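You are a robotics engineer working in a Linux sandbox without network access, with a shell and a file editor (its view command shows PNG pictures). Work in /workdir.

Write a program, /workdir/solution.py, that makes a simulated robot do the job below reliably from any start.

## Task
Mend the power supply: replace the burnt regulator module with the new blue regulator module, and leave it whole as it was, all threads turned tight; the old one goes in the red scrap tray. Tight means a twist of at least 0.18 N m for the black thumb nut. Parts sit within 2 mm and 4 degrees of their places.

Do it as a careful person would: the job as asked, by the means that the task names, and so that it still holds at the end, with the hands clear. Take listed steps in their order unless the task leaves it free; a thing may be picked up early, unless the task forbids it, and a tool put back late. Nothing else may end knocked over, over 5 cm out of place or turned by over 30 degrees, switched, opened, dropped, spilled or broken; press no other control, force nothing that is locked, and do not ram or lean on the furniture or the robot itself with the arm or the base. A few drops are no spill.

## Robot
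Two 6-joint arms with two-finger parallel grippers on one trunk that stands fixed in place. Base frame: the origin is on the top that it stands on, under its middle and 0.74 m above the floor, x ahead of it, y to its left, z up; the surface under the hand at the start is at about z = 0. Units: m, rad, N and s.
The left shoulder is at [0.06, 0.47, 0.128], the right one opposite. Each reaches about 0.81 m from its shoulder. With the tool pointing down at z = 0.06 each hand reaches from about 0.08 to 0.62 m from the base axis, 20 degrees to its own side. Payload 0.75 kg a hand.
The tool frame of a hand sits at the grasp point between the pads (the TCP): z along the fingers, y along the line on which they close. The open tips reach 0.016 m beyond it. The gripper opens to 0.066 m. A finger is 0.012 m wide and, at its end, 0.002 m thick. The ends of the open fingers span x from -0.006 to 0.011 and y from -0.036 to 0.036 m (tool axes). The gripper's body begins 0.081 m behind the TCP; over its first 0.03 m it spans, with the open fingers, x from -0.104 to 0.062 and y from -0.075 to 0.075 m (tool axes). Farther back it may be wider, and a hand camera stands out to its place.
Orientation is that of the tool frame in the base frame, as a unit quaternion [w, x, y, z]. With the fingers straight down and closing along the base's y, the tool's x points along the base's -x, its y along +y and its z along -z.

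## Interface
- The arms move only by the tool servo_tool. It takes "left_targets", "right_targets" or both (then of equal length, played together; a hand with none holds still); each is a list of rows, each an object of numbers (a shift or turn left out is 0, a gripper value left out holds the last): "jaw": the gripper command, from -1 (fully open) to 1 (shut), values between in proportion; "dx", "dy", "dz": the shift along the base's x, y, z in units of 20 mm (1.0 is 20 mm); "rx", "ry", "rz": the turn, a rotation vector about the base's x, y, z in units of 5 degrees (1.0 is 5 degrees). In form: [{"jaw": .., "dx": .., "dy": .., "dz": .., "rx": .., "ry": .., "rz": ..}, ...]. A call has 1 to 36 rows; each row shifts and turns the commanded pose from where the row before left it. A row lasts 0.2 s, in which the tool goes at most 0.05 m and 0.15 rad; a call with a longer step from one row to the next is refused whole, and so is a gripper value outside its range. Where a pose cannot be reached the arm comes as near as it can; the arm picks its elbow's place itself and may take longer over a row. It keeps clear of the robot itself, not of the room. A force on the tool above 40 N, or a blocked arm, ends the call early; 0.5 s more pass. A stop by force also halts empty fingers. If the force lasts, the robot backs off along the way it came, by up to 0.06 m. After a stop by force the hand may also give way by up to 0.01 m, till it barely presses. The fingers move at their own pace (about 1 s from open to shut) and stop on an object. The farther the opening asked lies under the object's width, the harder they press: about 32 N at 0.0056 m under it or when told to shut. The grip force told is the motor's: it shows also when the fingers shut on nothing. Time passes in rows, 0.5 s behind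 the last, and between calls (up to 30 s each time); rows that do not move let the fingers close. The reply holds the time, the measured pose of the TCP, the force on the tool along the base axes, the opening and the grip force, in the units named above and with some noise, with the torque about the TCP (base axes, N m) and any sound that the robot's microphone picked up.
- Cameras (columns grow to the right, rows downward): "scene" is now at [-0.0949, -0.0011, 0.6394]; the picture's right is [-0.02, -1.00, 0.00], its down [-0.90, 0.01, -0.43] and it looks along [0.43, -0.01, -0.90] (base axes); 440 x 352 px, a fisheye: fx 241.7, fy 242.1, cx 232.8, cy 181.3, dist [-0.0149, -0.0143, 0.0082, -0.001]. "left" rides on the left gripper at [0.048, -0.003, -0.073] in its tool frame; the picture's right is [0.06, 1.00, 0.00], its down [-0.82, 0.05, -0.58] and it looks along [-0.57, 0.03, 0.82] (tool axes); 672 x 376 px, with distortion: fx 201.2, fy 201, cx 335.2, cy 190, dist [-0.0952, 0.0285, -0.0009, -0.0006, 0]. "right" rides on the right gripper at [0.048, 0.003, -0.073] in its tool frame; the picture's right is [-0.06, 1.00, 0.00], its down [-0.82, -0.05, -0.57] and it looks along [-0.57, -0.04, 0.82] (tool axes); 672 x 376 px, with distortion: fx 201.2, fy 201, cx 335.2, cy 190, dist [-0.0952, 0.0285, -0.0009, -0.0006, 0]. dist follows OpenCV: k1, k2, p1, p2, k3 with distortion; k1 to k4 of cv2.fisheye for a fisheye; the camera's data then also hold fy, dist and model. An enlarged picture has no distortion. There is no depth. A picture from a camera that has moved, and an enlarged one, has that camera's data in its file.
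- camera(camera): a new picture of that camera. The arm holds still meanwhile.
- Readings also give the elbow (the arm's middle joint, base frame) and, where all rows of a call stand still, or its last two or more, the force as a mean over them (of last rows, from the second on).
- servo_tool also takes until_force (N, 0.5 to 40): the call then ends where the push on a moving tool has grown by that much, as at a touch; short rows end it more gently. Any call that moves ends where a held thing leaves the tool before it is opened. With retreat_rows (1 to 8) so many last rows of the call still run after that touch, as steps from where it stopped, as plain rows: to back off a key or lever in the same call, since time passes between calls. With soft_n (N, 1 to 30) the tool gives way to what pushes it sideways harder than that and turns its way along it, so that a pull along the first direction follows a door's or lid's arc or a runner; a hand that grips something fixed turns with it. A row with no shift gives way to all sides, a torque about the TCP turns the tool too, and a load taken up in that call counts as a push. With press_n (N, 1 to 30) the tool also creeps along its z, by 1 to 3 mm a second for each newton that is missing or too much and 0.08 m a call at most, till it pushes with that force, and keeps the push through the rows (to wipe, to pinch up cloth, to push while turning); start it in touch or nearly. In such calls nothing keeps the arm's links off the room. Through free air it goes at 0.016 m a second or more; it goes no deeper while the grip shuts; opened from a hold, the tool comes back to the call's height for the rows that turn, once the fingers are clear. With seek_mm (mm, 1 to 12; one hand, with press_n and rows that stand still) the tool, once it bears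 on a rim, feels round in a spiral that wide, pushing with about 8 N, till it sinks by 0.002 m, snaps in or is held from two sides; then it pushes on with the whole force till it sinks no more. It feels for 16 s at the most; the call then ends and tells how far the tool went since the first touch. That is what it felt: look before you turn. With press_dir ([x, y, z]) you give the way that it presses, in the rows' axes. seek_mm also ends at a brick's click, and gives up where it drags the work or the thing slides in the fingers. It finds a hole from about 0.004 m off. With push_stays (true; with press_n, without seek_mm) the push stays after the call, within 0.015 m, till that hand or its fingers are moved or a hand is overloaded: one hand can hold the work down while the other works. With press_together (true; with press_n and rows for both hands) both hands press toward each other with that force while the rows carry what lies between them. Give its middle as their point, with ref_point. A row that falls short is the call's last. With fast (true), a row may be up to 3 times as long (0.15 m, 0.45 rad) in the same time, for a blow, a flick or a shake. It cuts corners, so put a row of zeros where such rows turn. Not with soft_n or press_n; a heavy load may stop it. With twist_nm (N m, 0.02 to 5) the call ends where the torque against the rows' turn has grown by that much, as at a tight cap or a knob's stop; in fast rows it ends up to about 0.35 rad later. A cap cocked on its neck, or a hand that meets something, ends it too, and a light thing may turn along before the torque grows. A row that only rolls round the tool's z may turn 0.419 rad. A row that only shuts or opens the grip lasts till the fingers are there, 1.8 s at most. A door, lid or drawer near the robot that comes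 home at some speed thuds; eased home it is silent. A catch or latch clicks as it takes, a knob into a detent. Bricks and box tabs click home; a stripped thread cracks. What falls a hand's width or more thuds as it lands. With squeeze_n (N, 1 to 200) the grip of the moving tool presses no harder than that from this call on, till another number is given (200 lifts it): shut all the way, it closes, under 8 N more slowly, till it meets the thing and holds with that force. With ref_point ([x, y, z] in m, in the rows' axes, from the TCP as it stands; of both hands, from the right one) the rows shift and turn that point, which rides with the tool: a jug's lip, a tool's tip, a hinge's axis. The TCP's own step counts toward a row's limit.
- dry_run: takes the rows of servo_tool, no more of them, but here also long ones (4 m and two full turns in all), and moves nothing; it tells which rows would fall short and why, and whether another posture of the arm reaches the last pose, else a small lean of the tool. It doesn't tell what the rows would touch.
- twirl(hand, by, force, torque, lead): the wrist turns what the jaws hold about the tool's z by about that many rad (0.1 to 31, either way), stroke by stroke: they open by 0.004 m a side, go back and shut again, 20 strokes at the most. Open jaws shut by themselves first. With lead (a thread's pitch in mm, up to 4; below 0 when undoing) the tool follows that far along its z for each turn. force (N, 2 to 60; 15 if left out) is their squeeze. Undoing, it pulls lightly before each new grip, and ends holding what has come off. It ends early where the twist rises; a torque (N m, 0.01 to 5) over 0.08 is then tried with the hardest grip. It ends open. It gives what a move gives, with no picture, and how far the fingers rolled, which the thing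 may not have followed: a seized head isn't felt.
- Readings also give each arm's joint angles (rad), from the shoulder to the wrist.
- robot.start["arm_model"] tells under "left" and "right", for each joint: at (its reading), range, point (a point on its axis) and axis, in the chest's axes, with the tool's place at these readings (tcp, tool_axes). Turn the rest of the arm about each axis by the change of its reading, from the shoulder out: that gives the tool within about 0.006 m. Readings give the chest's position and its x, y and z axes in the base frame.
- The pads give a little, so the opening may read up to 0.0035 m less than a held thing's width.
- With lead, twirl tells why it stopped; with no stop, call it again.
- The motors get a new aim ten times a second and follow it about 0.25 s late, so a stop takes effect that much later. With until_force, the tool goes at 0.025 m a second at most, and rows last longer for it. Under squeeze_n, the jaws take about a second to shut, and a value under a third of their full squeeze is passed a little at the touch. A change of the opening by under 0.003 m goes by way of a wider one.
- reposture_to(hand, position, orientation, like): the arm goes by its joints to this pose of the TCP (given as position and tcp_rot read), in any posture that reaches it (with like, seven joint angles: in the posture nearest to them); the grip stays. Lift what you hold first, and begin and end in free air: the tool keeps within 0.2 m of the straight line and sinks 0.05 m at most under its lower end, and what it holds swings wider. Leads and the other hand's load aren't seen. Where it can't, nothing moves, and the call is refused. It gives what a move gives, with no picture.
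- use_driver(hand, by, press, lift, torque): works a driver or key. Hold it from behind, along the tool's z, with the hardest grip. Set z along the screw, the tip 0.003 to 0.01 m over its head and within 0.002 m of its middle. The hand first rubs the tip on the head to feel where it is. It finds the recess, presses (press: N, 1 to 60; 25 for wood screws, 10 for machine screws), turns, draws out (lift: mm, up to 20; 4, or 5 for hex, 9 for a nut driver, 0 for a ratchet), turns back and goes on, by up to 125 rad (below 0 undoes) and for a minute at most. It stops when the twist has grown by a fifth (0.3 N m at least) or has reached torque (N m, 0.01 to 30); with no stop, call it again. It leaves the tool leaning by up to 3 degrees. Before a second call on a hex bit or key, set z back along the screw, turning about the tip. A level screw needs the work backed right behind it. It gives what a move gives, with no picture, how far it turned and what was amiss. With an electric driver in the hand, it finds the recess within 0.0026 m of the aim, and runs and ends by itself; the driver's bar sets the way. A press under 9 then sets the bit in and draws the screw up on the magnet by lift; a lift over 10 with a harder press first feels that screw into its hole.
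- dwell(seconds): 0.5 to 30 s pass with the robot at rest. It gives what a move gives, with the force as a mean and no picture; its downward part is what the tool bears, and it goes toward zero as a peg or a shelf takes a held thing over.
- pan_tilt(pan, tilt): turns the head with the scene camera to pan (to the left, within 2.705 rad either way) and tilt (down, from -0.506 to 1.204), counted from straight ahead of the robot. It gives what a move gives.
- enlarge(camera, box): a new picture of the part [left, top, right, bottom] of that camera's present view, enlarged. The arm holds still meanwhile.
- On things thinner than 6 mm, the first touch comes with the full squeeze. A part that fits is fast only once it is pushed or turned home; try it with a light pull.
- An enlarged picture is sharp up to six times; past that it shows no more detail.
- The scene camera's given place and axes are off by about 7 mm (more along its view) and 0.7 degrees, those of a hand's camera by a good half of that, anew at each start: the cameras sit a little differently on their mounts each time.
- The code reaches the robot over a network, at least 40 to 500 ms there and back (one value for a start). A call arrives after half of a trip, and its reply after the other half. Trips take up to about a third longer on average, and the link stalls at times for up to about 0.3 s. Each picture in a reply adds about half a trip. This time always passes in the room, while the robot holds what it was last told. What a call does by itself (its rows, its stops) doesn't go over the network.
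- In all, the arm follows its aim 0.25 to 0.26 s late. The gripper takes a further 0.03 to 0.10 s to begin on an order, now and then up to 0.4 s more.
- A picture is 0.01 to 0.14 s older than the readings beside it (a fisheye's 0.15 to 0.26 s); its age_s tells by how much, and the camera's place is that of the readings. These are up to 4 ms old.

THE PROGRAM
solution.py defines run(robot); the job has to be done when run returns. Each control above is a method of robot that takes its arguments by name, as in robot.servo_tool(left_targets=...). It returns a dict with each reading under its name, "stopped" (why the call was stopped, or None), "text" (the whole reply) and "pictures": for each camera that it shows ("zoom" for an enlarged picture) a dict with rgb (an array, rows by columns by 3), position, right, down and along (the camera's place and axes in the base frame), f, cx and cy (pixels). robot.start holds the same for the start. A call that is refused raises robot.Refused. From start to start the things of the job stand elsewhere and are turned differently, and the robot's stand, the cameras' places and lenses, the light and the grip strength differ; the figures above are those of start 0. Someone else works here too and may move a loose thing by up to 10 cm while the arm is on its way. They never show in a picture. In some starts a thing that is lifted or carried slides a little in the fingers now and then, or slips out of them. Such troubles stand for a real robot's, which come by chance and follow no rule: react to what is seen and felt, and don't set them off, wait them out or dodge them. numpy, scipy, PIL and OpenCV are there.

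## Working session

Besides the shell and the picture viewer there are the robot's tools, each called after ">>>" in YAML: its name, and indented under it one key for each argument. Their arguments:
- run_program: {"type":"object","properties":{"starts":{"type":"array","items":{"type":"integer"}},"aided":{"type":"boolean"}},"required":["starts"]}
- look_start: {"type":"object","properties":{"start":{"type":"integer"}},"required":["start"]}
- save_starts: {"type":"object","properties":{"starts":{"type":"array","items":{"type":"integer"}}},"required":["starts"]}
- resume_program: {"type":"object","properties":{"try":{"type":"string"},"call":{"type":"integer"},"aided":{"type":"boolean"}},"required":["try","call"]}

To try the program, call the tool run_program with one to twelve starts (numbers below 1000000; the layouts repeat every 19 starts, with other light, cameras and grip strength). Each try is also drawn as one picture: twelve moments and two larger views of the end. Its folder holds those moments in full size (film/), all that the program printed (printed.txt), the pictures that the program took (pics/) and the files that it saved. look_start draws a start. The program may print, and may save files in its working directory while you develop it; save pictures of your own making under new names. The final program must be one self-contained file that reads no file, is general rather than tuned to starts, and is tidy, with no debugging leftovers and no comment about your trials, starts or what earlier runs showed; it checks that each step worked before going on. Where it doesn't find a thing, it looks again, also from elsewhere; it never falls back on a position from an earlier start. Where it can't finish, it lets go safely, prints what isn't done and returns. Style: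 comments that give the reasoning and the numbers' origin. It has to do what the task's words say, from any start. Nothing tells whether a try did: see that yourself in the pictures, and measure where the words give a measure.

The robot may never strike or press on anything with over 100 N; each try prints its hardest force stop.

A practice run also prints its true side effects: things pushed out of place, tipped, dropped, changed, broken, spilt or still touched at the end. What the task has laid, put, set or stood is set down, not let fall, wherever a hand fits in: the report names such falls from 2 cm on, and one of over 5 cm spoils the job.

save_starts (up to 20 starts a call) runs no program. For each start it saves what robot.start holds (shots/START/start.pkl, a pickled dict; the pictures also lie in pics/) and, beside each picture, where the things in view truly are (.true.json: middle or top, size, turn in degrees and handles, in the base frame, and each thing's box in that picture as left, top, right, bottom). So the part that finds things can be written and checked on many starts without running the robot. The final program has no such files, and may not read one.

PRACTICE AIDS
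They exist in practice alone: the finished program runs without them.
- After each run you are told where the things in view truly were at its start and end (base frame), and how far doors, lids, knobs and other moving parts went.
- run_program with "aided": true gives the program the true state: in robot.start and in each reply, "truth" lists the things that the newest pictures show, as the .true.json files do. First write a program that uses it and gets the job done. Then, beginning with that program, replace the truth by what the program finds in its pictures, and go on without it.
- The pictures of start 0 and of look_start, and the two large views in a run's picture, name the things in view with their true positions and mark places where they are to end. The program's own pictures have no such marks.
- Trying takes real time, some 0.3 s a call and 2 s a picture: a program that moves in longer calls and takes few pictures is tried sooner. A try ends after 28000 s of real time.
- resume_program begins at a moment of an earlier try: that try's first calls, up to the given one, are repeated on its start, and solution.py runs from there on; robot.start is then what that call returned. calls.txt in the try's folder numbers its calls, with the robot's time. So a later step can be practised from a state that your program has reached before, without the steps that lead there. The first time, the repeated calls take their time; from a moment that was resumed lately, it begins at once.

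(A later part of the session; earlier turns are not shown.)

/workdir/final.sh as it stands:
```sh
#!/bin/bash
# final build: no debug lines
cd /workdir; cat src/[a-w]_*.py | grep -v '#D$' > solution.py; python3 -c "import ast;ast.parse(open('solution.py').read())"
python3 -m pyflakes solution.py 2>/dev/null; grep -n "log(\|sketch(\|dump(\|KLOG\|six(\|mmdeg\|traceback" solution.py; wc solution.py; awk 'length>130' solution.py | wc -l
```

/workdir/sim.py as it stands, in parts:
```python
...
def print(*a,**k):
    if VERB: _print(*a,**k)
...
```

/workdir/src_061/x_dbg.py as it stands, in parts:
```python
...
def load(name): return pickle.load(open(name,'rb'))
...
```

```bash
cd /workdir; ./final.sh >/dev/null; cmp solution.py data/solution_061.py && echo same; sed -n '/def start_nut/,/def fasten_nut/p' src/g_job.py; sed -n '/def perform/,/^def run/p' src/g_job.py; sed -n '/def reach_for_nut/,/^    def [a-qs-z]/p' src/g_job.py
```

```text
same
    def start_nut(self, nut, stud):
        """Put a nut over its stud and give it a first turn."""
        cover = self.cover
        if self.held:
            self.locate(cover)
        else:
            self.settle(nut)
            grip = self.best_grip(nut, self.nearest_first(CARRY_GRIPS, nut.pose))
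            nut.pose = nut.pose @ grip.pose @ inverse(CARRY_GRIPS[0].pose)  # being round, it may be taken to lie so
            self.take(nut, CARRY_GRIPS[0])
        self.regard()

        def seat(stud):
            return self.spun(stud @ shift(z=COVER_TOP + THREAD - MM), 0.15 - STROKE)

        tool = self.tool_for(seat(cover.pose @ stud))
        self.travel(shift(z=0.045) @ tool @ shift(-self.cover_behind(tool)))
        self.confirm(cover)
        self.move(shift(z=0.07) @ self.tool_for(seat(cover.pose @ stud)))  # from here the stud shows past the nut
        seated = seat(self.sight_stud(cover.pose @ stud))
        # On the stud's tip it would stand 5 mm higher.
        self.insert(seated, 6 * MM, lambda goal: self.lower(goal) < 3 * MM)
        nut.pose = seated
        nut.mount = inverse(cover.pose) @ nut.pose
        self.arm.roll_to(STROKE, 0.16, twist_nm=0.1)

    def fasten_nut(self, nut, stud):
    def perform(self, step):
        """Do a step, trying it up to six times; returns whether it was done."""
        for attempt in range(7):
            try:
                if attempt:
                    self.recover(keep_hold=attempt % 2 == 1)
                if attempt < 6:
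                    step()
                    return True
            except (Trouble, self.robot.Refused) as trouble:
                print(f"trouble: {trouble}")
                log('TROUBLE', trouble, traceback.format_exc().count('File'), [l.strip()[-30:] for l in traceback.format_exc().split('\n') if 'File' in l][1:])  #D
                if not isinstance(trouble, Trouble):
                    self.arm.forget_command()
        return False


def run(robot):
    def reach_for_nut(self, nut, grip):
        """Bring the open fingers round a nut on its stud; returns the last joint's angle."""
        self.locate(self.cover)
        roll = min((1.0, -0.6, 2.4), key=lambda roll: self.cover_behind(self.upright(nut.pose[:3, 3], roll)))
        nut.mount = inverse(self.cover.pose) @ self.spun(nut.pose, roll)
        self.record(self.cover, self.cover.pose)
        self.reach_for(nut, grip, self.cover)
        return roll

    def regrip_nut(self, nut, roll, grip=NUT_GRIP):
        """Open the fingers round a nut on its stud, roll them to an angle and centre them on it anew.

        Returns how high the nut stands over the cover.
        """
        arm, self.held = self.arm, None
        arm.jaws(grip.opening - 3 * MM)
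        if not arm.anchored:
            arm.anchor()
        arm.roll_to(roll)
        view = self.look_at(nut, nut.pose, 8 * MM)
        leeway = (0.01, 0.01, 0.005, 0.005, 0.005, 0.001)
        starts = (shift(x, y) @ nut.pose for x, y in itertools.product((-5 * MM, 0, 5 * MM), repeat=2))
        fit = self.measure(nut, view, nut.pose, leeway) or best_of(self.measure(nut, view, at, leeway) for at in starts)
        if not fit:
            raise Trouble("a thumb nut is not where it was")
        nut.pose, nut.mount[2, 3] = self.spun(fit.pose, roll), (inverse(self.cover.pose) @ fit.pose)[2, 3]
        log('nut', nut.mount[2, 3] / MM - 73, mmdeg(gap(nut.pose @ grip.pose, arm.pose)))  #D
        # The soft arm wanders by 2 mm as it rolls, which does no harm.
        if norm(gap(nut.pose @ grip.pose, arm.pose)[:3]) > 2.5 * MM:
            arm.trim(nut.pose @ grip.pose, (0, 0, 0), 1.5 * MM, 1)
            log('    trimmed', mmdeg(gap(nut.pose @ grip.pose, arm.pose)))  #D
        return nut.mount[2, 3] - COVER_TOP

    def comes_off(self, force):
```

```bash
cd /workdir; sed -n 1,215p src/d_arm.py
```

```text
# ---------------------------------------------------------------- the arm

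FULL_OPENING = 66 * MM
# Friction lets each joint rest anywhere in a band round its command: the measured half widths (rad).
BAND = np.array([2, 15, 6, 2, 3, 2]) * 1e-3
SAG = np.array([0, 0.045, 0.03, 0, 0, 0])
STILL = {"dx": 0.0}


class Arm:
    """One arm and its camera. Poses are true ones: the joints' zero errors are allowed for."""

    def __init__(self, robot, side):
        start = robot.start
        self.robot, self.side = robot, side
        self.chain = Chain(start["arm_model"][side], frame(start["chest position"], square(start["chest axes"])))
        self.lens = start["pictures"][side]
        self.zero = np.zeros(6)
        self.note(start)
        self.told_mount = self.mount = inverse(self.chain.pose(self.reading)) @ camera_pose(self.lens)
        self.bias = np.zeros(6)
        self.forget_command()
        self.sightings = []

    def note(self, reply):
        """Take in a reply. The tool's pose is read more finely than the joints are."""
        self.reply = reply
        w, x, y, z = reply[self.side + "_tcp_rot"]
        pose = frame(reply[self.side + "_position"], Rotation.from_quat([x, y, z, w]).as_matrix())
        coarse = np.array(reply[self.side + "_joint angles"])[Chain.MOVING]
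        fine = self.chain.solve(pose, coarse)
        self.reading = coarse if fine is None else fine
        self.opening = reply[self.side + "_gripper_width"]
        self.grip_force = reply[self.side + "_grasp_force"]  #D
        force, torque = (np.array(reply[self.side + name]) for name in ("_wrist_force", "_wrist_torque"))
        self.twist = -torque @ pose[:3, 2]  # against a roll about z
        # The upward force on the tool, less what the joints' friction (measured: 1.5 N m) accounts for.
        drag = 1.5 / norm((pose[:3, 3] - self.chain.points[1])[:2])
        self.load = force[2] - np.clip(force[2], -drag, drag)
        self.force, self.torque = force, torque  #D
        self.snapped = "snap" in reply["text"]
        return reply

    @property
    def joints(self):
        return self.reading + self.zero

    @property
    def pose(self):
        return self.chain.pose(self.joints)

    def posture(self, pose, margin=0.04):
        """Elbow-up joint angles for a pose, or None if it is out of comfortable reach."""
        out = pose[:3, 3] - 0.2 * pose[:3, 2] - self.chain.points[1]
        if norm(out) > 0.598:  # the wrist, 0.2 m behind the TCP, gets 0.606 m from the shoulder
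            return None
        waist = np.arctan2(out[1], out[0]) * self.chain.axes[0, 2]
        seed = np.array([waist, 0.2, 1.3, 0, 1.6, 0])
        seed[5] = turn_vector(inverse(self.chain.pose(seed)) @ pose)[2] * self.roll_sign
        joints = self.chain.solve(pose, seed)
        if joints is not None and joints[4] < 0:  # the same pose with the wrist bent the usual way
            joints = self.chain.solve(pose, joints * (1, 1, 1, 1, -1, 1) + (0, 0, 0, np.pi, 0, np.pi))
        if joints is None:
            return None
        joints = (joints + np.pi) % (2 * np.pi) - np.pi
        reading = joints - self.zero
        inside = ((reading > self.chain.low + margin) & (reading < self.chain.high - margin)).all()
        # Bent farther, the wrist would bring the gripper's bracket or its rail against the forearm.
        bent = 0.3 < joints[4] < (2.1 if abs(joints[5]) < 1.7 else 1.83)
        return joints if inside and bent and joints[2] < 2.65 else None

    # ---- moving

    def rows(self, commands):
        """servo_tool's rows for a series of joint commands."""
        rows, last = [], self.chain.pose(self.command)
        for self.command in commands:
            pose = self.chain.pose(self.command)
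            step = gap(last, pose)
            count = int(max(norm(step[:3]) / 0.048, norm(step[3:]) / 0.145)) + 1
            values = np.r_[step[:3] / 0.02, step[3:] / (5 * DEG)] / count
            rows += [dict(zip(("dx", "dy", "dz", "rx", "ry", "rz"), map(float, values))) for _ in range(count)]
            last = pose
        return rows

    def play(self, rows, **options):
        """Run rows; returns why they were stopped, or None."""
        for first in range(0, len(rows), 36):
            reply = self.note(self.robot.servo_tool(**{self.side + "_targets": rows[first:first + 36]}, **options))
            KLOG.append((self.command, self.reading, self.force, self.torque, first + 36 >= len(rows), reply["stopped"]))  #D
            if reply["stopped"] or "out of reach" in reply["text"]:
                self.forget_command()
                return reply["stopped"] or "the arm fell short"
        return None

    def forget_command(self):
        """After a stop the command lies about where the arm is."""
        self.command, self.way, self.anchored = self.reading, np.zeros(6), False

    def anchor(self):
        """Rows are steps from the last command; this move on the spot makes that command known."""
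        self.command, self.way = self.reading + self.sag(self.joints) + self.bias, np.zeros(6)
        pose = self.chain.pose(self.command)
        x, y, z, w = Rotation.from_matrix(pose[:3, :3]).as_quat().tolist()
        like = np.insert(self.command, 2, 0).tolist()
        position = pose[:3, 3].tolist()
        self.note(self.robot.reposture_to(hand=self.side, position=position, orientation=[w, x, y, z], like=like))
        self.anchored = True

    def sag(self, joints):
        """What the commands need to carry the arm's own weight."""
        _, points, ways = self.chain.links(joints)
        return SAG * np.cross(ways, points[4] - points)[:, 2]

    def commands(self, path):
        """Commands that lead each joint by its sag and friction, so that it follows a joint path."""
        commands, turned_at = [], self.joints
        for joints in path:
            moving = np.abs(joints - turned_at) > 2e-3
            self.way = np.where(moving, np.sign(joints - turned_at), self.way)
            turned_at = np.where(moving, joints, turned_at)
            commands.append(joints - self.zero + self.sag(joints) + self.bias + self.way * BAND)
        return commands

    def follow(self, path, free=True, **options):
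        """Follow a joint path. In free air, what the arm falls short by is allowed for from then on."""
        before = self.joints
        stopped = self.play(self.rows(self.commands(path)) + [STILL], **options)
        if free and not stopped:
            short = np.clip(path[-1] - self.joints, -0.03, 0.03) * ((np.abs(self.joints - before) > 3e-3) | (BAND < 0.01))
            self.bias = np.clip(self.bias + 0.7 * short, -0.06, 0.06)
        return stopped

    def line(self, goal, stride=0.02, start=None):
        """The joint path of a straight move, in strides of that length (m) for each row."""
        joints = self.joints if start is None else start
        origin = self.chain.pose(joints)
        step = gap(origin, goal)
        count = int(max(norm(step[:3]) / stride, norm(step[3:]) / min(0.12, 8 * stride))) + 1
        path = []
        for k in range(1, count + 1):
            joints = self.chain.solve(between(origin, goal, k / count), joints)
            if joints is None:
                raise Trouble("a pose on the way is out of reach")
            path.append(joints)
        return path

    def swing(self, goal, start=None):
        """The joint path to a posture, straight in the joints and eased at both ends."""
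        start = self.joints if start is None else start
        step = gap(self.chain.pose(start), self.chain.pose(goal))
        count = int(1.3 * max(norm(step[:3]) / 0.04, norm(step[3:]) / 0.14, np.abs(goal - start).max() / 0.14)) + 2
        parts = np.arange(1, count + 1) / count
        parts = 0.5 * parts + 0.25 * (1 - np.cos(np.pi * parts))
        return [start + part * (goal - start) for part in parts]

    def move(self, goal, stride=0.02, **options):
        return self.follow(self.line(goal, stride), **options)

    def trim(self, goal, way, within, tries):
        """Nudge the tool onto the line that runs through a pose near by in a direction, to within (m) of it.

        The shoulder, whose friction is by far the greatest, stays where it is. Its command
        twitches inside its band, for the robot ignores steps under 1.5 mm.
        """
        way = unit(np.array(way, float))
        weights = np.zeros((6, 6))
        weights[:3, :3], weights[3:, 3:] = np.eye(3) - 0.85 * np.outer(way, way), 0.04 * np.eye(3)
        for attempt in range(tries + 1):
            pose, jacobian = self.chain.jacobian(self.joints)
            error = gap(pose, goal)
            error[:3] -= way * (error[:3] @ way)
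            if attempt == tries or norm(error[:3]) < within * (1 + attempt / tries) and norm(error[3:]) < 0.7 * DEG:
                return
            step = np.insert(np.linalg.lstsq(weights @ np.delete(jacobian, 1, 1), weights @ error)[0], 1, 0)
            turning = np.where(np.abs(step) > 7e-4, np.sign(step), self.way)
            command = self.command + 0.6 * step + 0.5 * (turning - self.way) * BAND
            self.bias += 0.3 * step
            self.way = turning
            twitch = np.array([0, -0.009 * (self.way[1] or 1), 0, 0, 0, 0])
            if self.play(self.rows([command + twitch, command]) + [STILL]):
                raise Trouble("the hand was stopped")

    def steer(self, line, rise):
        """Take a small step up or down the upright line through a pose, against the drift from it.

        The step is added to the command as it stands, so a pressure on the work is kept.
        """
        pose, jacobian = self.chain.jacobian(self.joints)
        step = 0.55 * gap(pose, line)
        step[2] = rise
        change = np.linalg.solve(jacobian, step)
        way = np.where(np.abs(change) > 7e-4, np.sign(change), self.way)
        command, self.way = self.command + change + 0.5 * (way - self.way) * BAND * (1, 0, 1, 1, 1, 1), way
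        return self.play(self.rows([command]) + [STILL])

    def relax(self):
        """Rows that put the shoulder's command in the middle of its band, so that it does not creep."""
        rows = self.rows([self.command - self.way * BAND * (0, 1, 0, 0, 0, 0)])
        self.way = self.way * (1, 0, 1, 1, 1, 1)
        return rows

    def roll_rows(self, angle, stride=0.4):
        """Rows that turn the last joint alone, by an angle about the tool's z."""
        pose = self.chain.pose(self.command)
        count = int(abs(angle) / stride) + 1
        step = pose[:3, 2] * angle / count / (5 * DEG)
        self.command = self.command + np.r_[np.zeros(5), angle * self.roll_sign]
        self.way = np.r_[self.way[:5], np.sign(angle * self.roll_sign)]
        return [dict(zip(("rx", "ry", "rz"), map(float, step))) for _ in range(count)]

    def roll_to(self, angle, stride=0.4, **options):
        """Turn the last joint to an angle about the tool's z; returns why it was stopped, or None."""
        return self.play(self.roll_rows(angle - self.command[5] * self.roll_sign, stride), **options)
```

```bash
cd /workdir; sed -n '/def recover/,/def perform/p' src/g_job.py; sed -n '/^def run/,$p' src/g_job.py; sed -n '/def settle/,/^    def [a-rt-z]/p' src/g_job.py; sed -n '/def clear\b/,/^    def [abd-z]/p' src/g_job.py; awk '$1>=600' runs/062_start106/calls.txt | awk '{printf "%s:%s%s ", $1, $2, substr($4,1,1)}'; echo; python3 - <<'E'
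import json,glob,numpy as np
for f in sorted(glob.glob('runs/062_start106/pics/*.json'))[-26:]:
    d=json.load(open(f)); print(f[-13:], np.round(d['position'],3), np.round(d['along'],2), round(d['f']))
E
```

```text
    def recover(self, keep_hold):
        """Get the hand free after a trouble. A loose part may stay in it for another try."""
        arm, thing = self.arm, self.held
        if not arm.anchored:
            arm.anchor()
        if thing and thing.mount is not None:
            pose = frame(self.chassis.pose[:3, 3], turn((0, 0, heading(self.chassis.pose)))) @ thing.mount
            self.move(shift(z=min(0, self.tool_for(pose)[2, 3] - arm.pose[2, 3])) @ arm.pose, 0.003, free=False)
            self.let_go(pose)
        elif thing and not keep_hold:
            self.lay_aside()

    def give_up(self):
        """Let go of what is still held, on whatever lies below it, and take the hand clear."""
        if self.held:
            while self.lower(shift(z=-0.04) @ self.arm.pose) < -7 * MM:
                pass
            self.let_go(self.arm.pose @ self.in_hand)
        self.travel(self.middle)

    def perform(self, step):
def run(robot):
    job = Job(robot)
    steps = job.steps()
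    for done, (_, step) in enumerate(steps):
        if not job.perform(step):
            job.perform(job.give_up)
            print("Not done: " + "; ".join(name for name, _ in steps[done:-1]))
            return
    print("The power supply is mended.")
    def settle(self, thing):
        """Get the cover or a nut to lie upright on the mat, out of the way and within reach of its usual grips."""
        grips, others = (COVER_GRIPS, HANDLE_END_GRIPS) if thing is self.cover else (CARRY_GRIPS, SLANTED_GRIPS)

        def ready(space):
            upright = abs(thing.pose[2, 3] - thing.rests[0][2, 3]) < 4 * MM and thing.pose[2, 2] > np.cos(4 * DEG)
            apart = not thing.fallen or (self.leaves_room(thing, thing.pose, LATER_MARGINS[1])
                                         and space.room(place(thing.pose, hull(thing.solid))).min() > 0)
            return upright and apart and self.best_grip(thing, grips, space)

        self.arrange(thing, grips + others, ready,
                     lambda space: (list(itertools.islice(poses, 40)) for poses in self.poses_aside(thing, grips[0], space)))

    # ---- laying parts aside

    def leaves_room(self, thing, pose, margin):
600:1034.5s 601:1035.7s 602:1036.8s 603:1037.1e 604:1039.1s 605:1040.3s 606:1041.6s 607:1042.8s 608:1044.0s 609:1045.3s 610:1046.6s 611:1047.9s 612:1049.1s 613:1050.4s 614:1051.6s 615:1052.9s 616:1054.1s 617:1055.4s 618:1056.8s 619:1059.1s 620:1061.7s 621:1063.2s 622:1064.2s 623:1064.5e 624:1069.2s 625:1070.2s 626:1070.6e 627:1072.5s 628:1074.4s 629:1075.4s 630:1075.7e 631:1077.5s 632:1079.0s 633:1080.4s 634:1081.8s 635:1083.2s 636:1084.7s 637:1086.2s 638:1087.6s 639:1089.1s 640:1090.5s 641:1092.0s 642:1093.8s 643:1094.9s 644:1096.5s 645:1098.8s 646:1099.8s 647:1100.1e 648:1107.7s 649:1108.7s 650:1109.0e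 651:1112.2s 652:1113.2s 653:1113.5e 654:1114.9s 655:1115.2e 656:1118.1s 657:1119.2s 658:1119.5e 659:1120.9s 660:1121.3e 661:1129.0s 662:1130.0s 663:1130.3e 664:1132.2s 665:1133.4s 666:1134.6s 667:1135.9s 668:1137.2s 669:1138.4s 670:1139.6s 671:1140.8s 672:1142.1s 673:1143.4s 674:1144.6s 675:1145.8s 676:1148.1s 677:1150.3s 678:1151.7s 679:1152.8s 680:1153.1e 681:1155.4s 682:1157.3s 683:1158.3s 684:1158.6e 685:1160.5s 686:1161.9s 687:1163.7s 688:1164.8s 689:1166.2s 690:1168.5s 691:1169.5s 692:1169.9e 693:1177.6s 694:1178.7s 695:1179.0e 696:1182.3s 697:1183.4s 698:1183.7e 699:1185.2s 700:1185.5e 701:1188.4s 702:1189.4s 703:1189.7e 704:1191.1s 705:1191.5e 706:1199.3s 707:1200.4s 708:1200.7e 709:1202.5s 710:1203.9s 711:1205.2s 712:1206.4s 713:1207.7s 714:1208.9s 715:1210.2s 716:1211.5s 717:1213.7s 718:1215.9s 719:1217.6s 720:1218.6s 721:1218.9e 722:1221.2s 723:1223.1s 724:1224.2s 725:1224.5e 726:1226.3s 727:1227.8s 728:1229.2s 729:1230.6s 730:1232.1s 731:1233.5s 732:1235.3s 733:1236.4s 734:1238.0s 735:1240.3s 736:1241.3s 737:1241.7e 738:1249.4s 739:1250.5s 740:1250.8e 741:1254.0s 742:1255.0s 743:1255.4e 744:1256.8s 745:1257.1e 746:1260.0s 747:1261.0s 748:1261.3e 749:1262.8s 750:1263.1e 751:1270.8s 752:1271.8s 753:1272.2e 754:1274.1s 755:1275.3s 756:1276.5s 757:1277.7s 758:1279.1s 759:1280.3s 760:1281.6s 761:1282.8s 762:1284.1s 763:1285.3s 764:1286.5s 765:1287.8s 766:1290.0s 767:1293.1s 
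682_zoom.json [0.27  0.213 0.127] [ 0.42 -0.42 -0.8 ] 920
700_zoom.json [0.272 0.214 0.116] [ 0.41 -0.43 -0.8 ] 875
703_zoom.json [0.38  0.022 0.225] [-0.11  0.55 -0.83] 222
706_zoom.json [0.338 0.07  0.299] [ 0.22  0.33 -0.92] 346
708_zoom.json [0.338 0.07  0.299] [ 0.23  0.33 -0.92] 886
711_zoom.json [0.378 0.019 0.223] [-0.11  0.58 -0.81] 215
713_zoom.json [0.378 0.019 0.223] [-0.11  0.58 -0.81] 886
716_zoom.json [0.216 0.177 0.12 ] [ 0.32 -0.5  -0.8 ] 887
734_zoom.json [0.226 0.166 0.138] [ 0.3  -0.51 -0.8 ] 678
738_zoom.json [0.22  0.178 0.128] [ 0.31 -0.5  -0.81] 906
746_zoom.json [0.217 0.18  0.117] [ 0.32 -0.5  -0.8 ] 887
749_zoom.json [0.381 0.008 0.224] [-0.13  0.61 -0.78] 229
752_zoom.json [0.337 0.072 0.298] [ 0.23  0.32 -0.92] 346
754_zoom.json [0.337 0.072 0.298] [ 0.23  0.32 -0.92] 896
757_zoom.json [0.379 0.02  0.222] [-0.11  0.57 -0.81] 216
759_zoom.json [0.379 0.02  0.222] [-0.11  0.57 -0.81] 898
763_zoom.json [0.216 0.18  0.118] [ 0.33 -0.51 -0.8 ] 898
776_zoom.json [0.223 0.166 0.138] [ 0.3  -0.52 -0.8 ] 687
780_zoom.json [0.218 0.179 0.128] [ 0.31 -0.51 -0.81] 919
792_zoom.json [0.217 0.181 0.118] [ 0.31 -0.51 -0.81] 887
795_zoom.json [0.38  0.012 0.224] [-0.12  0.6  -0.79] 228
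798_zoom.json [0.337 0.072 0.299] [ 0.23  0.33 -0.92] 348
800_zoom.json [0.337 0.072 0.299] [ 0.23  0.33 -0.92] 919
803_zoom.json [0.379 0.02  0.222] [-0.1   0.57 -0.81] 216
806_zoom.json [0.379 0.02  0.222] [-0.1   0.57 -0.81] 907
809_zoom.json [0.217 0.179 0.118] [ 0.31 -0.51 -0.8 ] 909
```

```bash
cd /workdir; sed -n '/def align_supply/,/def turn_module\|# ---- the new module/p' src/g_job.py | head -120; sed -n '/def sight_stud/,/def start_nut/p' src/g_job.py; sed -n '/def cover_behind/,/^    def [abd-z]/p' src/g_job.py; sed -n '/def insert/,/def let_go/p' src/f_hand.py
```

```text
    def align_supply(self):
        """Draw the supply nearer or turn it, as little as will do."""
        for _ in range(4):
            self.locate(self.supply)
            space, start = self.space(*self.with_parts(self.chassis)), self.chassis.pose
            if self.workable(space, start):
                if self.cover.mount is not None:
                    space = self.space(self.new)
                    self.berths = list(self.places(self.cover, self.handle_grip(), COVER_MARGINS[1], space))
                return
            moves = itertools.product(np.arange(0, 0.13, 0.015), (0, -0.8, 0.8), np.arange(-180, 180, 6) * DEG)
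            for distance, way, angle in sorted(moves, key=lambda move: move[0] + 0.1 * abs(move[2]) + MM * abs(move[1])):
                step = turn((0, 0, self.outward(start[:3, 3]) + way)) @ (-distance, 0, 0)
                # The supply slides only roughly to its aim, so that lies a little farther on.
                aim = shift(*step + 5 * MM * unit(step)) @ start @ spin(z=angle + 4 * DEG * np.sign(angle))
                if (self.workable(space, shift(*step) @ start @ spin(z=angle)) and self.workable(space, aim)
                        and self.can_slide(space, aim)):
                    self.slide_supply(aim)
                    break
            else:
                break
        raise Trouble("the supply cannot be brought within the hand's reach")

    def slide_supply(self, end):
        """Slide the supply on the mat, by its handle or, when it is open, by its transformer."""
        supply, start = self.supply, self.chassis.pose
        space = self.space(*self.with_parts(supply))
        grips = COVER_GRIPS[:2] if supply is self.cover else TRANSFORMER_GRIPS
        for part, grip in itertools.product((1, 0.5, 0.25), self.nearest_first(grips, start)):
            poses = [between(start, end, part * k / 4) for k in range(5)]
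            if all(self.room_for(space, pose @ grip.pose, grip.opening) > 0.01 for pose in poses):
                break
        else:
            raise Trouble("the supply cannot be taken hold of")
        log('slide', mmdeg(gap(start, end)), part)  #D
        self.reach_for(supply, grip)
        self.grasp(supply, grip)
        lead = np.zeros(6)  # how far the soft arm must be ahead of the supply to move it
        for _ in range(12):
            self.regard()
            left = gap(supply.pose, poses[-1])
            log('sliding', mmdeg(left), mmdeg(lead), self.arm.force, self.arm.opening)  #D
            if norm(left[:2]) < 4 * MM and abs(left[5]) < 3 * DEG:
                break
            step = 0.8 * left / max(1, norm(left[:2]) / 0.015, abs(left[5]) / (12 * DEG))
            tool = self.arm.pose
            aim = shift(*lead[:2] + step[:2], 4 * MM) @ frame(tool[:3, 3], turn((0, 0, step[5])) @ tool[:3, :3])
            aim[2, 3] = (start @ grip.pose)[2, 3] + 4 * MM  # a light pull upwards eases the friction
            self.move(aim, 0.003, free=False)
            lead = np.clip(gap(self.arm.pose, aim), -0.015, 0.015)
        reached = standing(*supply.pose[:2, 3], heading(supply.pose))
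        self.move(reached @ grip.pose, 0.003, free=False)
        self.seen = reached
        self.let_go(reached)

    def restore_supply(self):
        """Put the supply back where it stood, unless it is nearly there."""
        for _ in range(4):
            self.locate(self.cover)
            now = self.chassis.pose
            home = self.home if self.home[:3, 0] @ now[:3, 0] > 0 else self.home @ spin(z=np.pi)
            left = gap(now, home)
            log('from home', mmdeg(left))  #D
            if norm(left[:2]) < 0.02 and abs(left[5]) < 15 * DEG:
                return
            self.bench.forget(CHASSIS, home)  # it has stood there, so what the map shows there is its own shadow
            space = self.space(*self.with_parts(self.cover))
            parts = [part for part in (1, 0.6, 0.3) if self.can_slide(space, between(now, home, part), 4 * MM)]
            if not parts:
                break
            self.slide_supply(between(now, home, parts[0]))
        if norm(left[:2]) > 0.045 or abs(left[5]) > 27 * DEG:
            raise Trouble("the supply does not go back to its place")

    def nearest_first(self, grips, pose):
        """Steep grips first, and of these the one that turns the wrist the least."""
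        out = turn((0, 0, self.outward(pose[:3, 3])))[:, 0]
        return sorted(grips, key=lambda grip: round((pose @ grip.pose)[2, 2], 2) + 0.004 * (pose @ grip.pose)[:3, 0] @ out)

    # ---- turning loose parts over

    def roomy(self, space, grips, pose, need=0.011):
        """Those grips that have room on a part at a pose."""
        return (grip for grip in steep(grips, pose) if self.room_for(space, pose @ grip.pose, grip.opening) > need)

    def next_move(self, thing, grips, ends, space):
        """Of the fewest moves, three at the most, that bring a part to one of some poses: the first grip and its end."""
        spots, points = spaced(self.spots(space, 0.05, thing.pose[:3, 3]), 0.04)[:16], hull(thing.solid)
        stages = [standing(*spot[:2], self.outward(spot) + yaw) @ rest
                  for spot, rest, yaw in itertools.product(spots, thing.rests[:4], np.arange(12) * np.pi / 6)]
        stages = [stage for stage in stages if stands_clear(space, place(stage, points), 0.012)]
        choices = list(filter(None, (list(self.roomy(space, grips, thing.pose, need * MM)) for need in (11, 7, 5, 3))))
        for _ in range(3 if choices else 0):
            for now, need in ((choices[0], 0.011), (choices[:2][-1], 0.007)):
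                for end in ends:
                    both = list(self.roomy(space, now, end, need))
                    if both:
                        return min(both, key=lambda grip: max((thing.pose @ grip.pose)[2, 2], (end @ grip.pose)[2, 2])), end
            onward = []
            for end in ends:
                onward += list(self.roomy(space, [grip for grip in grips if grip not in onward], end))
            ends = [stage for stage in stages if any(self.roomy(space, onward, stage))]
        return None

    def arrange(self, thing, grips, ready, goals):
        """Move a loose part till ready(space) holds; goals(space) gives lists of poses that would do, the best first."""
        for _ in range(6):
            if self.held:
                self.lay_aside()
            self.locate(thing)
            space, untried = self.space(thing), [grip for grip in grips if grip not in self.failed_grips]
            if ready(space):
                return
            move = next(filter(None, (self.next_move(thing, untried, ends, space) for ends in goals(space))), None)
            if not move:
                self.failed_grips = []
                self.bench.slope_from(thing)
                raise Trouble(f"there is no room to turn {thing.name}")
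            grip, end = move
            log('move', grips.index(grip), grip.width, (thing.pose @ grip.pose)[:3, 2], (end @ grip.pose)[:3, 2], end[:3, 3])  #D
    def sight_stud(self, hole):
        """Where a stud truly stands: the cover's hole leaves it 1.2 mm of play, more than the nut's does."""
        self.arm.play([STILL])
        view = self.arm.look(place(hole, STUD_TIPS[0][:, :3]), 0.01)
        fits = [Fit([view], hole @ shift(x, y), lambda *_: tip, np.array([1, 0.5, 0.3]) * MM, (3 * MM, 3 * MM) + (1e-5,) * 4)
                for tip in STUD_TIPS for x, y in itertools.product((0, -1.2 * MM, 1.2 * MM), repeat=2)]
        best = max(fits, key=lambda fit: fit.share)
        log('stud', best.share, six(inverse(hole) @ best.pose))  #D
        sketch(view, self.cover, best.pose, [], STUD_TIPS[0])  #D
        return best.pose if best.share > 0.7 else hole

    def start_nut(self, nut, stud):
    def cover_behind(self, tool):
        """How far the cover's middle lies behind the tool's axis, where the fingers would hide its vents."""
        return max(0.0, 0.01 - place(inverse(tool), self.cover.pose[:3, 3])[0])

    def reach_for_nut(self, nut, grip):
    def insert(self, pose, entry, push):
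        """Put the held part into a close fit that begins at a height (m) over its pose.

        push(goal) lowers the tool and tells whether the part went in. The arm scatters by half a
        millimetre, so a part that catches is tried at the same place again, and then round about.
        """
        angles, allowed = np.array([0, 3, 1, 4, 2, 5]) * np.pi / 3, min(9 * MM, 0.35 * self.held.radius)
        for x, y in [(0, 0)] * 3 + list(1.3 * MM * np.c_[np.sin(angles), np.cos(angles)]):
            self.move(shift(z=entry + 0.016) @ self.tool_for(pose), 0.006)
            slide = self.regard() and self.in_hand @ self.grip.pose
            if slide is None or norm(place(slide, PAD) - PAD) > allowed or norm(turn_vector(slide)) > 12 * DEG:
                raise Trouble(f"{self.held.name} sits badly in the fingers")
            goal = self.tool_for(pose @ shift(x, y))
            self.move(shift(z=entry + 0.01) @ goal, 0.003)
            log('hover', x / MM, y / MM, mmdeg(gap(goal, self.arm.pose)))  #D
            if push(goal):
                return
            self.move(shift(z=entry + 0.01) @ goal, 0.003, free=False)
        raise Trouble(f"{self.held.name} does not go into its place")

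    def let_go(self, pose):
```

```bash
cd /workdir; grep -n "=====\|travel\|TROUBLE" runs/063_start106/log.txt | head -80; ls runs/063_start106/*.pkl; sed -n 1,200p sim.py | head -120
```

```text
1:[0] ===== 0 get ready 0 cpu 0.6809
13:[68] travel 18 10
19:[71] travel 7 6
32:[74] ===== 1 bring the supply within reach 144.6 cpu 24.2539
33:[74] travel 9 4
37:[78] travel 26 2
59:[99] travel 7 10
62:[103] ===== 2 turn the new module on its side 192.6 cpu 30.707
63:[103] travel 13 1
77:[107] travel 9 6
82:[118] travel 6 6
92:[129] travel 6 10
106:[134] travel 18 6
111:[147] travel 27 13
140:[159] travel 10 4
153:[163] ===== 3 undo the first nut 326.9 cpu 69.9363
154:[163] travel 13 18
158:[167] travel 21 6
202:[247] travel 36 9
203:[247] travel 36 9
217:[263] travel 11 2
221:[267] ===== 4 undo the second nut 508.0 cpu 72.4214
222:[267] travel 13 5
226:[271] travel 11 10
273:[349] travel 30 2
274:[349] travel 30 2
285:[361] travel 4 8
289:[365] ===== 5 lift the cover off 674.7 cpu 75.0262
290:[365] travel 14 18
293:[369] travel 11 2
301:[383] travel 16 6
302:[383] travel 16 6
312:[394] travel 7 8
315:[398] travel 15 17
318:[401] ===== 6 put the burnt module in the scrap tray 734.8 cpu 78.2013
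319:[401] travel 9 18
322:[404] travel 9 18
325:[408] travel 8 10
346:[431] travel 22 2
349:[434] travel 4 2
361:[447] travel 14 4
365:[453] ===== 7 plug the new module in 811.0 cpu 80.223
366:[453] travel 10 18
369:[456] travel 12 18
382:[460] travel 31 2
390:[476] travel 37 2
436:[518] ===== 8 put the cover on 907.9 cpu 85.7185
437:[518] travel 15 1
440:[522] travel 17 12
443:[526] travel 25 2
451:[539] travel 20 11
503:[591] travel 7 3
507:[595] ===== 9 fasten the first nut 1020.8 cpu 88.2791
508:[595] travel 20 12
511:[599] travel 31 4
519:[614] travel 29 4
577:[704] travel 7 15
580:[708] ===== 10 fasten the second nut 1247.1 cpu 90.8158
581:[708] travel 14 18
585:[712] travel 4 9
594:[726] travel 30 7
652:[816] travel 8 7
655:[820] ===== 11 put the supply back in its place 1470.2 cpu 93.3728
656:[820] travel 4 18
661:[824] travel 11 10
691:[853] travel 10 10
695:[857] ===== 12 take the hand clear 1523.3 cpu 96.1452
696:[857] travel 12 18
697:[858] ===== end 1527.5 cpu 96.2195
runs/063_start106/klog.pkl
runs/063_start106/state00.pkl
runs/063_start106/state01.pkl
runs/063_start106/state02.pkl
runs/063_start106/state03.pkl
runs/063_start106/state04.pkl
runs/063_start106/state05.pkl
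runs/063_start106/state06.pkl
runs/063_start106/state07.pkl
runs/063_start106/state08.pkl
runs/063_start106/state09.pkl
runs/063_start106/state10.pkl
runs/063_start106/state11.pkl
runs/063_start106/state12.pkl
runs/063_start106/state13.pkl
runs/063_start106/survey68.pkl
runs/063_start106/v0071.pkl
runs/063_start106/v0074.pkl
runs/063_start106/v0077.pkl
runs/063_start106/v0081.pkl
runs/063_start106/v0087.pkl
runs/063_start106/v0090.pkl
runs/063_start106/v0093.pkl
runs/063_start106/v0096.pkl
runs/063_start106/v0103.pkl
runs/063_start106/v0106.pkl
runs/063_start106/v0110.pkl
runs/063_start106/v0121.pkl
runs/063_start106/v0133.pkl
runs/063_start106/v0137.pkl
runs/063_start106/v0150.pkl
runs/063_start106/v0163.pkl
runs/063_start106/v0166.pkl
runs/063_start106/v0170.pkl
runs/063_start106/v0186.pkl
runs/063_start106/v0194.pkl
runs/063_start106/v0201.pkl
runs/063_start106/v0209.pkl
runs/063_start106/v0217.pkl
runs/063_start106/v0225.pkl
runs/063_start106/v0233.pkl
runs/063_start106/v0247.pkl
runs/063_start106/v0251.pkl
runs/063_start106/v0267.pkl
runs/063_start106/v0270.pkl
runs/063_start106/v0274.pkl
runs/063_start106/v0284.pkl
runs/063_start106/v0292.pkl
runs/063_start106/v0300.pkl
runs/063_start106/v0308.pkl
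runs/063_start106/v0316.pkl
runs/063_start106/v0323.pkl
runs/063_start106/v0331.pkl
runs/063_start106/v0349.pkl
runs/063_start106/v0352.pkl
runs/063_start106/v0365.pkl
runs/063_start106/v0368.pkl
runs/063_start106/v0372.pkl
runs/063_start106/v0383.pkl
runs/063_start106/v0386.pkl
runs/063_start106/v0398.pkl
runs/063_start106/v0401.pkl
runs/063_start106/v0404.pkl
runs/063_start106/v0407.pkl
runs/063_start106/v0411.pkl
runs/063_start106/v0431.pkl
runs/063_start106/v0434.pkl
runs/063_start106/v0437.pkl
runs/063_start106/v0451.pkl
runs/063_start106/v0456.pkl
runs/063_start106/v0459.pkl
runs/063_start106/v0463.pkl
runs/063_start106/v0476.pkl
runs/063_start106/v0480.pkl
runs/063_start106/v0482.pkl
runs/063_start106/v0485.pkl
runs/063_start106/v0487.pkl
runs/063_start106/v0490.pkl
runs/063_start106/v0516.pkl
runs/063_start106/v0518.pkl
runs/063_start106/v0522.pkl
runs/063_start106/v0525.pkl
runs/063_start106/v0529.pkl
runs/063_start106/v0539.pkl
runs/063_start106/v0542.pkl
runs/063_start106/v0575.pkl
runs/063_start106/v0595.pkl
runs/063_start106/v0598.pkl
runs/063_start106/v0602.pkl
runs/063_start106/v0614.pkl
runs/063_start106/v0617.pkl
runs/063_start106/v0620.pkl
runs/063_start106/v0623.pkl
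runs/063_start106/v0639.pkl
runs/063_start106/v0647.pkl
runs/063_start106/v0655.pkl
runs/063_start106/v0662.pkl
runs/063_start106/v0670.pkl
runs/063_start106/v0678.pkl
runs/063_start106/v0686.pkl
runs/063_start106/v0708.pkl
runs/063_start106/v0711.pkl
runs/063_start106/v0715.pkl
runs/063_start106/v0726.pkl
runs/063_start106/v0729.pkl
runs/063_start106/v0732.pkl
runs/063_start106/v0735.pkl
runs/063_start106/v0748.pkl
runs/063_start106/v0756.pkl
runs/063_start106/v0763.pkl
runs/063_start106/v0771.pkl
runs/063_start106/v0778.pkl
runs/063_start106/v0785.pkl
runs/063_start106/v0794.pkl
runs/063_start106/v0820.pkl
runs/063_start106/v0823.pkl
runs/063_start106/v0827.pkl
runs/063_start106/v0835.pkl
runs/063_start106/v0838.pkl
runs/063_start106/v0841.pkl
runs/063_start106/v0844.pkl
runs/063_start106/v0847.pkl
runs/063_start106/v0850.pkl
runs/063_start106/v0857.pkl
"""Kinematic dry run of the planning on saved maps: python3 sim.py first_seed last_seed [v]"""
import glob,sys,time,traceback,types,os
os.environ['OMP_NUM_THREADS']=os.environ['OPENBLAS_NUM_THREADS']='1'
for f in sorted(glob.glob('/workdir/src/[a-w]_*.py'))+['/workdir/src/x_dbg.py','/workdir/src/x_run.py']: exec(compile(open(f).read(),f,'exec'))
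cv2.setNumThreads(1)
VERB=False; EV=[]
def log(*a):
    if VERB: sys.stdout.write(' '.join(map(str,a))+'\n')
    if a[0]=='TROUBLE': EV.append(str(a[1]))
_print=print
def print(*a,**k):
    if VERB: _print(*a,**k)
check=sketch=dump=lambda *a,**k:None
class Fake:
    start={}; n=0
    class Refused(Exception): pass
class SimArm(Arm):
    def play(s,rows,**o): return None
    def follow(s,path,free=True,**o):
        J=s.job; J.count+=1; assert J.count<1500
        if J.held and J.held.mount is None and len(path)>12 and J.slips and J.rng.random()<J.pslip:
            J.slips-=1; s.reading=path[int(J.rng.uniform(.1,.6)*len(path))]-s.zero; J.drop(J.held); s.opening=0; return 'slip'
        s.command=s.reading=path[-1]-s.zero
    def trim(s,*a): pass
    def anchor(s): s.anchored=True
    def relax(s): return []
    def jaws(s,opening,**o): s.opening=opening or s.job.want; return s.opening
    def roll_to(s,angle,stride=0,**o):
        s.reading=np.r_[s.reading[:5],angle*s.roll_sign]; return o.get('twist_nm') and 'twist'
class Sim(Job):
    def truth(s,t):
        if t is s.held and (t.mount is None or t is s.supply): return s.arm.pose@s.in_hand
        return s.T[s.chassis]@t.mount if t.mount is not None else s.T[t]
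    def look_at(s,t,pose,margin=0):
        s.check_hold()
        if s.held: s.held.pose=s.arm.pose@s.in_hand
        return types.SimpleNamespace(tool=s.arm.pose)
    def measure(s,t,view,guess,leeway=None,axes=None,within=.01):
        T=s.truth(t)
        if t in s.nuts and t is not s.held: T=standing(*T[:2,3],heading(guess),T[2,3])
        if norm(place(T,t.solid.middle)-place(guess,t.solid.middle))<within: return types.SimpleNamespace(pose=T,share=.9,score=1.8,matched=100)
    def recognise(s,t,view,guess): return s.measure(t,view,guess,within=.035)
    def survey(s):
        s.travel(s.middle); s.open_wide(); h=s.fixtures.copy(); s.bench.heights=h
        for t in s.things:
            if t.pose is None and t.mount is None and t in s.T:
                C=place(s.T[t],t.solid.corners); h[:]=np.maximum(h,s.bench.footprint(C,.006)*(C[:,2].max()+.01))
        s.views=[1]
    def candidates(s,t): yield s.truth(t)
    def lower(s,goal,force=4):
        s.arm.move(goal); s.arm.snapped=True; return -.001
    def comes_off(s,force): s.arm.move(shift(z=.013)@s.arm.pose); return True
    def regrip_nut(s,nut,roll,grip=NUT_GRIP):
        s.held=None; s.arm.jaws(grip.opening-3*MM); s.arm.roll_to(roll); nut.pose=s.spun(nut.pose,roll); return THREAD*(roll>0)
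    def tighten(s,nut):
        s.held=None; s.arm.jaws(WRENCH_GRIP.opening); s.arm.roll_to(.5); s.move(shift(z=BACK)@s.arm.pose); return True
    def scrapped(s):
        s.locate(s.tray); return s.old in s.T and norm(place(inverse(s.T[s.tray])@s.T[s.old],s.old.solid.middle)[:2])<.035
    def sight_stud(s,hole): return hole
    def grasp(s,t,grip): s.want=grip.width-MM; super().grasp(t,grip)
    def let_go(s,pose):
        t=s.held; r=s.rng
        if t.mount is None: s.T[t]=frame(pose[:3,3]+np.r_[r.normal(0,1.2*MM,2),0],turn((0,0,r.normal(0,2*DEG)))@pose[:3,:3])
        elif t is s.supply: s.T[s.chassis]=pose@shift(*r.normal(0,MM,2))@spin(z=r.normal(0,DEG))
        super().let_go(pose)
    def obstacles(s,t):
        b=Bench.__new__(Bench); b.heights=s.fixtures
        return Space(b,[types.SimpleNamespace(solid=o.solid,pose=s.truth(o)) for o in s.things if o is not t and o is not s.held and (o.mount is not None or o in s.T)])
    def fits(s,t,T,sp,m):
        P=place(T,hull(t.solid)); return sp.room(P).min()>m and P[:,1].max()<.53 and norm(P[:,:2]-s.shoulder[:2]).min()>.09
    def drop(s,t):
        r=s.rng; T=s.arm.pose@s.in_hand; c=place(T,t.solid.middle); sp=s.obstacles(t)
        for k in range(3000):
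            xy=c[:2]+r.normal(0,.012+k*1e-4,2)
            X=standing(*xy,heading(T)+r.normal(0,.25+k*1e-3))@t.rests[0] if t is s.cover else standing(*xy,r.uniform(-3,3))@t.rests[r.integers(min(4,len(t.rests)))]
            if s.fits(t,X,sp,0.001): break
        s.T[t]=X; EV.append('SLIP %s %s'%(t.name,np.round(X[:2,3],2)))
    def reach_for(s,t,grip,landmark=None):
        r=s.rng
        if t.mount is None and s.moves and r.random()<s.pmove:
            sp=s.obstacles(t)
            for k in range(60):
                a=r.uniform(0,7); X=shift(*r.uniform(.05,.1)*np.array([np.cos(a),np.sin(a)]))@s.T[t]; X=frame(X[:3,3],turn((0,0,r.normal(0,.3)))@X[:3,:3])
                if s.fits(t,X,sp,.012) and .2<norm(X[:2,3]-s.shoulder[:2])<.56: s.T[t]=X; s.moves-=1; EV.append('MOVE %s %s'%(t.name,np.round(X[:2,3],2))); break
        super().reach_for(t,grip,landmark)
STATES=[f for f in sorted(glob.glob('/workdir/runs/0[5-9]*/state01.pkl')+glob.glob('/workdir/runs/049*/state01.pkl')) if '/runs/0' in f and int(f.split('/')[3][:3])<=58]
BY={}
for f in STATES: BY.setdefault(int(f.split('start')[1].split('/')[0])%19,[]).append(f)
def make(seed):
    rng=np.random.default_rng(seed); F=BY[sorted(BY)[seed%len(BY)]]; f=F[rng.integers(len(F))]
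    j=unpack(Fake(),f); j.__class__=Sim; j.arm.__class__=SimArm; j.arm.job=j; j.rng=rng; j.count=0; j.views=[1]; j.arm.load=0
    if j.fixtures is None: j.fixtures=j.bench.heights.copy()
    j.T={t:t.pose@np.eye(4) for t in (j.chassis,j.tray,j.new)}; j.slips=rng.choice([0,1,1,2]); j.moves=rng.choice([0,1,1,2]); j.pslip=.12; j.pmove=.3; j.file=f.split('/')[3]
    return j
def sim(seed,stop=None):
    j=make(seed); EV.clear(); t0=time.process_time()
    for k,(name,step) in list(enumerate(j.steps()))[1:]:
        if k==stop: return j
        log('=====',k,name)
        try: ok=j.perform(step)
        except Exception as e: ok=False; EV.append('CRASH '+traceback.format_exc()[-400:])
        if not ok: break
        if k in(3,4): j.T[j.chassis]=shift(*(np.array([-3,5])+j.rng.normal(0,3,2))*MM)@j.T[j.chassis]@spin(z=j.rng.normal(0,2*DEG)); j.record(j.cover,j.T[j.chassis])
    ev=[e+('' if n==1 else ' x%d'%n) for e,n in ((e,len(list(g))) for e,g in itertools.groupby(EV)) if 'slipped out' not in e and 'not where it was' not in e]
    _print(seed,j.file,'OK' if ok else 'FAIL step %d'%k,round(time.process_time()-t0),'s;','; '.join(ev),flush=True); return j
if __name__=='__main__':
    VERB=len(sys.argv)>3
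    for seed in range(int(sys.argv[1]),int(sys.argv[2])): sim(seed)
```

```bash
cd /workdir; sed -n '/def workable/,/def align_supply/p' src/g_job.py; sed -n '/def room_for/,/def route/p' src/f_hand.py; sed -n '/def spun/,/^    def [a-rt-z]/p' src/g_job.py; sed -n 32,61p runs/063_start106/log.txt | cut -c1-170; grep -n "self.move(" src/f_hand.py src/g_job.py | cut -c1-190
```

```text
    def workable(self, space, pose):
        """Whether the hand can get at both nuts and at the socket of a supply that stands at a pose."""
        tools = [self.upright(place(pose @ stud, (0, 0, 0.13)), roll) for stud in STUDS for roll in (-2.5, -1, 1, 2.5)]
        return (all(self.room_for(space, tool, NUT_GRIP.opening, 0) > 0.02 for tool in tools) and
                all(self.room_for(space, pose @ spin(z=off) @ SEAT @ PLUG_GRIP.pose, PLUG_GRIP.opening) > 0.011
                    for off in (-4 * DEG, 4 * DEG)))

    def can_slide(self, space, end, margin=0.012):
        """Whether the supply keeps a margin (m) from everything on its way to a pose, or at least the one it has now."""
        poses = (between(self.chassis.pose, end, part) for part in np.linspace(0, 1, 9))
        rooms = [space.room(place(pose, hull(CHASSIS))).min() for pose in poses]
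        return min(rooms) >= min(margin, rooms[0])

    def align_supply(self):
    def room_for(self, space, pose, opening, back=BACK):
        """The hand's clearance at a pose and on the way in along its fingers; below 0 if out of reach."""
        points, least = hand_points(opening), np.inf
        if space.clearance(place(pose, points)) == 0:
            return 0.0
        for distance in (0, back):
            joints = self.arm.posture(pose @ shift(z=-distance))
            least = min(least, -1.0 if joints is None else self.clearance(space, joints, points))
            if least <= 0:
                break
        return least

    def raised(self, pose, height):
        """The posture above a pose, drawn in or out a little where the arm's reach needs it."""
        way = self.outward(pose[:3, 3])
        for slide in (0, -0.03, 0.03, -0.06, 0.06, -0.1, 0.1, 0.15):
            above = shift(slide * np.cos(way), slide * np.sin(way), max(0, height - pose[2, 3])) @ pose
            joints = self.arm.posture(above)
            if joints is not None and self.arm.chain.links(joints)[1][2, 1] < ELBOW_LIMIT:
                return above
        raise Trouble("no posture above a pose")

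    def ascent(self, joints, height, step, swerve):
        """The straight path from a posture up to a height and on to the side; None if that is out of reach."""
        arm = self.arm
        try:
            top = self.raised(arm.chain.pose(joints), height)
            path = [joints] + arm.line(top, start=joints)
            if step or swerve:
                axes = frame(self.shoulder) @ spin(z=self.outward(top[:3, 3]))
                top = self.raised(axes @ spin(z=swerve) @ shift(step) @ inverse(axes) @ top, height)
                path += arm.line(top, start=path[-1])
        except Trouble:
            return None
        return path if np.allclose(path[-1], arm.posture(top), atol=0.02) else None

    def route(self, goal):
    def spun(self, pose, roll):
        """A nut's pose, taken to be turned so that gripping it puts the last joint at an angle."""
        return standing(*pose[:2, 3], heading(self.upright(pose[:3, 3], roll) @ inverse(NUT_GRIP.pose)), pose[2, 3])

    def cover_behind(self, tool):
[74] ===== 1 bring the supply within reach 144.6 cpu 24.2539
[74] travel 9 4
[77]   fit cover (312, 312, array([ 0.12,  0.16, -0.36,  0.15,  0.03,  0.05]))
[77]    truth the cover [404.58  55.08  52.39] off [-5.42 -0.92 -0.61] yaw -95.0
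[77] slide [-22.36  26.93   0.     0.     0.     0.  ] 1
[78] travel 26 2
[81]   fit cover (188, 188, array([-0.27,  0.27,  0.21, -0.01, -0.07, -0.04]))
[81]    truth the cover [404.25  55.36  52.6 ] off [-5.75 -0.64 -0.4 ] yaw -95.0
[83] at [ 0.36 -0.29  0.84 -0.09 -0.08 -0.01]
[85] grasp the cover 0.013 33.3
[87]   fit cover (159, 159, array([-0.02, -0.16,  0.01,  0.33,  0.04,  0.05]))
[87] in hand the cover [-1.05  0.12 -0.04  0.07  0.33 -0.06]
[87]    truth the cover [404.35  55.58  52.32] off [-5.65 -0.42 -0.68] yaw -95.0
[87] sliding [-22.12  26.28   0.07  -0.16  -0.01   0.07] [0. 0. 0. 0. 0. 0.] [-2.2  1.7  0.5] 0.013
[90]   fit cover (160, 160, array([-0.68,  0.27,  0.04,  0.2 ,  0.45, -0.25]))
[90] in hand the cover [-1.11  0.19 -0.07  0.54  0.49  0.19]
[90]    truth the cover [399.2   61.4   52.39] off [-4.8  -0.6  -0.61] yaw -95.0
[90] sliding [-17.07  20.74   0.     0.14   0.1    0.53] [-2.52  4.15  3.9   0.36  0.49  0.08] [ 13.5 -15.4  -0.9] 0.013
[93]   fit cover (148, 148, array([-0.71,  0.74, -0.02,  0.58,  0.49,  0.  ]))
[93] in hand the cover [-1.33  0.33 -0.02  1.08  1.02  0.19]
[93]    truth the cover [391.05  71.16  52.64] off [-4.95  0.16 -0.36] yaw -95.0
[93] sliding [-8.86 10.83 -0.25 -0.03  0.03  0.78] [-2.23  4.94  4.06  0.21  0.41  0.38] [ 12.7 -15.2  -1.4] 0.013
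[96]   fit cover (127, 127, array([-0.27,  0.45, -0.12,  0.35,  0.18, -0.01]))
[96] in hand the cover [-1.48  0.38  0.12  1.29  1.35  0.2 ]
[96]    truth the cover [382.4   81.42  52.4 ] off [-5.6  -0.58 -0.6 ] yaw -95.0
[96] sliding [-0.19  0.48 -0.01 -0.13  0.01  0.71] [-1.3   4.24  3.78  0.05  0.05  0.5 ] [ 11.7 -15.3  -1.7] 0.013
[97]    truth the cover [382.38  81.67  52.75] off [-5.62 -0.33 -0.25] yaw -95.0
[99] travel 7 10
[103]   fit cover (312, 312, array([ 0.06, -0.57,  0.35, -0.17,  0.05,  0.03]))
[103]    truth the cover [382.49  81.26  53.1 ] off [-5.51 -0.74  0.1 ] yaw -95.0
src/f_hand.py:388:        self.move(goal @ shift(z=-0.02), 0.006)
src/f_hand.py:392:            self.move(aim, 0.005, free=False)
src/f_hand.py:421:        self.move(shift(z=height) @ self.arm.pose, 0.005)
src/f_hand.py:464:        self.move(shift(z=0.01) @ goal, 0.006)
src/f_hand.py:487:            self.move(shift(z=entry + 0.016) @ self.tool_for(pose), 0.006)
src/f_hand.py:492:            self.move(shift(z=entry + 0.01) @ goal, 0.003)
src/f_hand.py:496:            self.move(shift(z=entry + 0.01) @ goal, 0.003, free=False)
src/f_hand.py:505:        self.move(arm.pose @ shift(z=-BACK), 0.006)
src/g_job.py:214:            self.move(aim, 0.003, free=False)
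src/g_job.py:217:        self.move(reached @ grip.pose, 0.003, free=False)
src/g_job.py:446:        self.move(start, 0.003, free=False)
src/g_job.py:481:            self.move(shift(z=0.07) @ self.arm.pose)
src/g_job.py:562:        self.move(shift(z=-3 * MM) @ arm.pose, 0.003, free=False)  # ease the push before the fingers open
src/g_job.py:633:        self.move(shift(z=0.07) @ self.tool_for(seat(cover.pose @ stud)))  # from here the stud shows past the nut
src/g_job.py:677:                self.move(shift(z=BACK) @ arm.pose, 0.006)
src/g_job.py:706:            self.move(shift(z=min(0, self.tool_for(pose)[2, 3] - arm.pose[2, 3])) @ arm.pose, 0.003, free=False)
```

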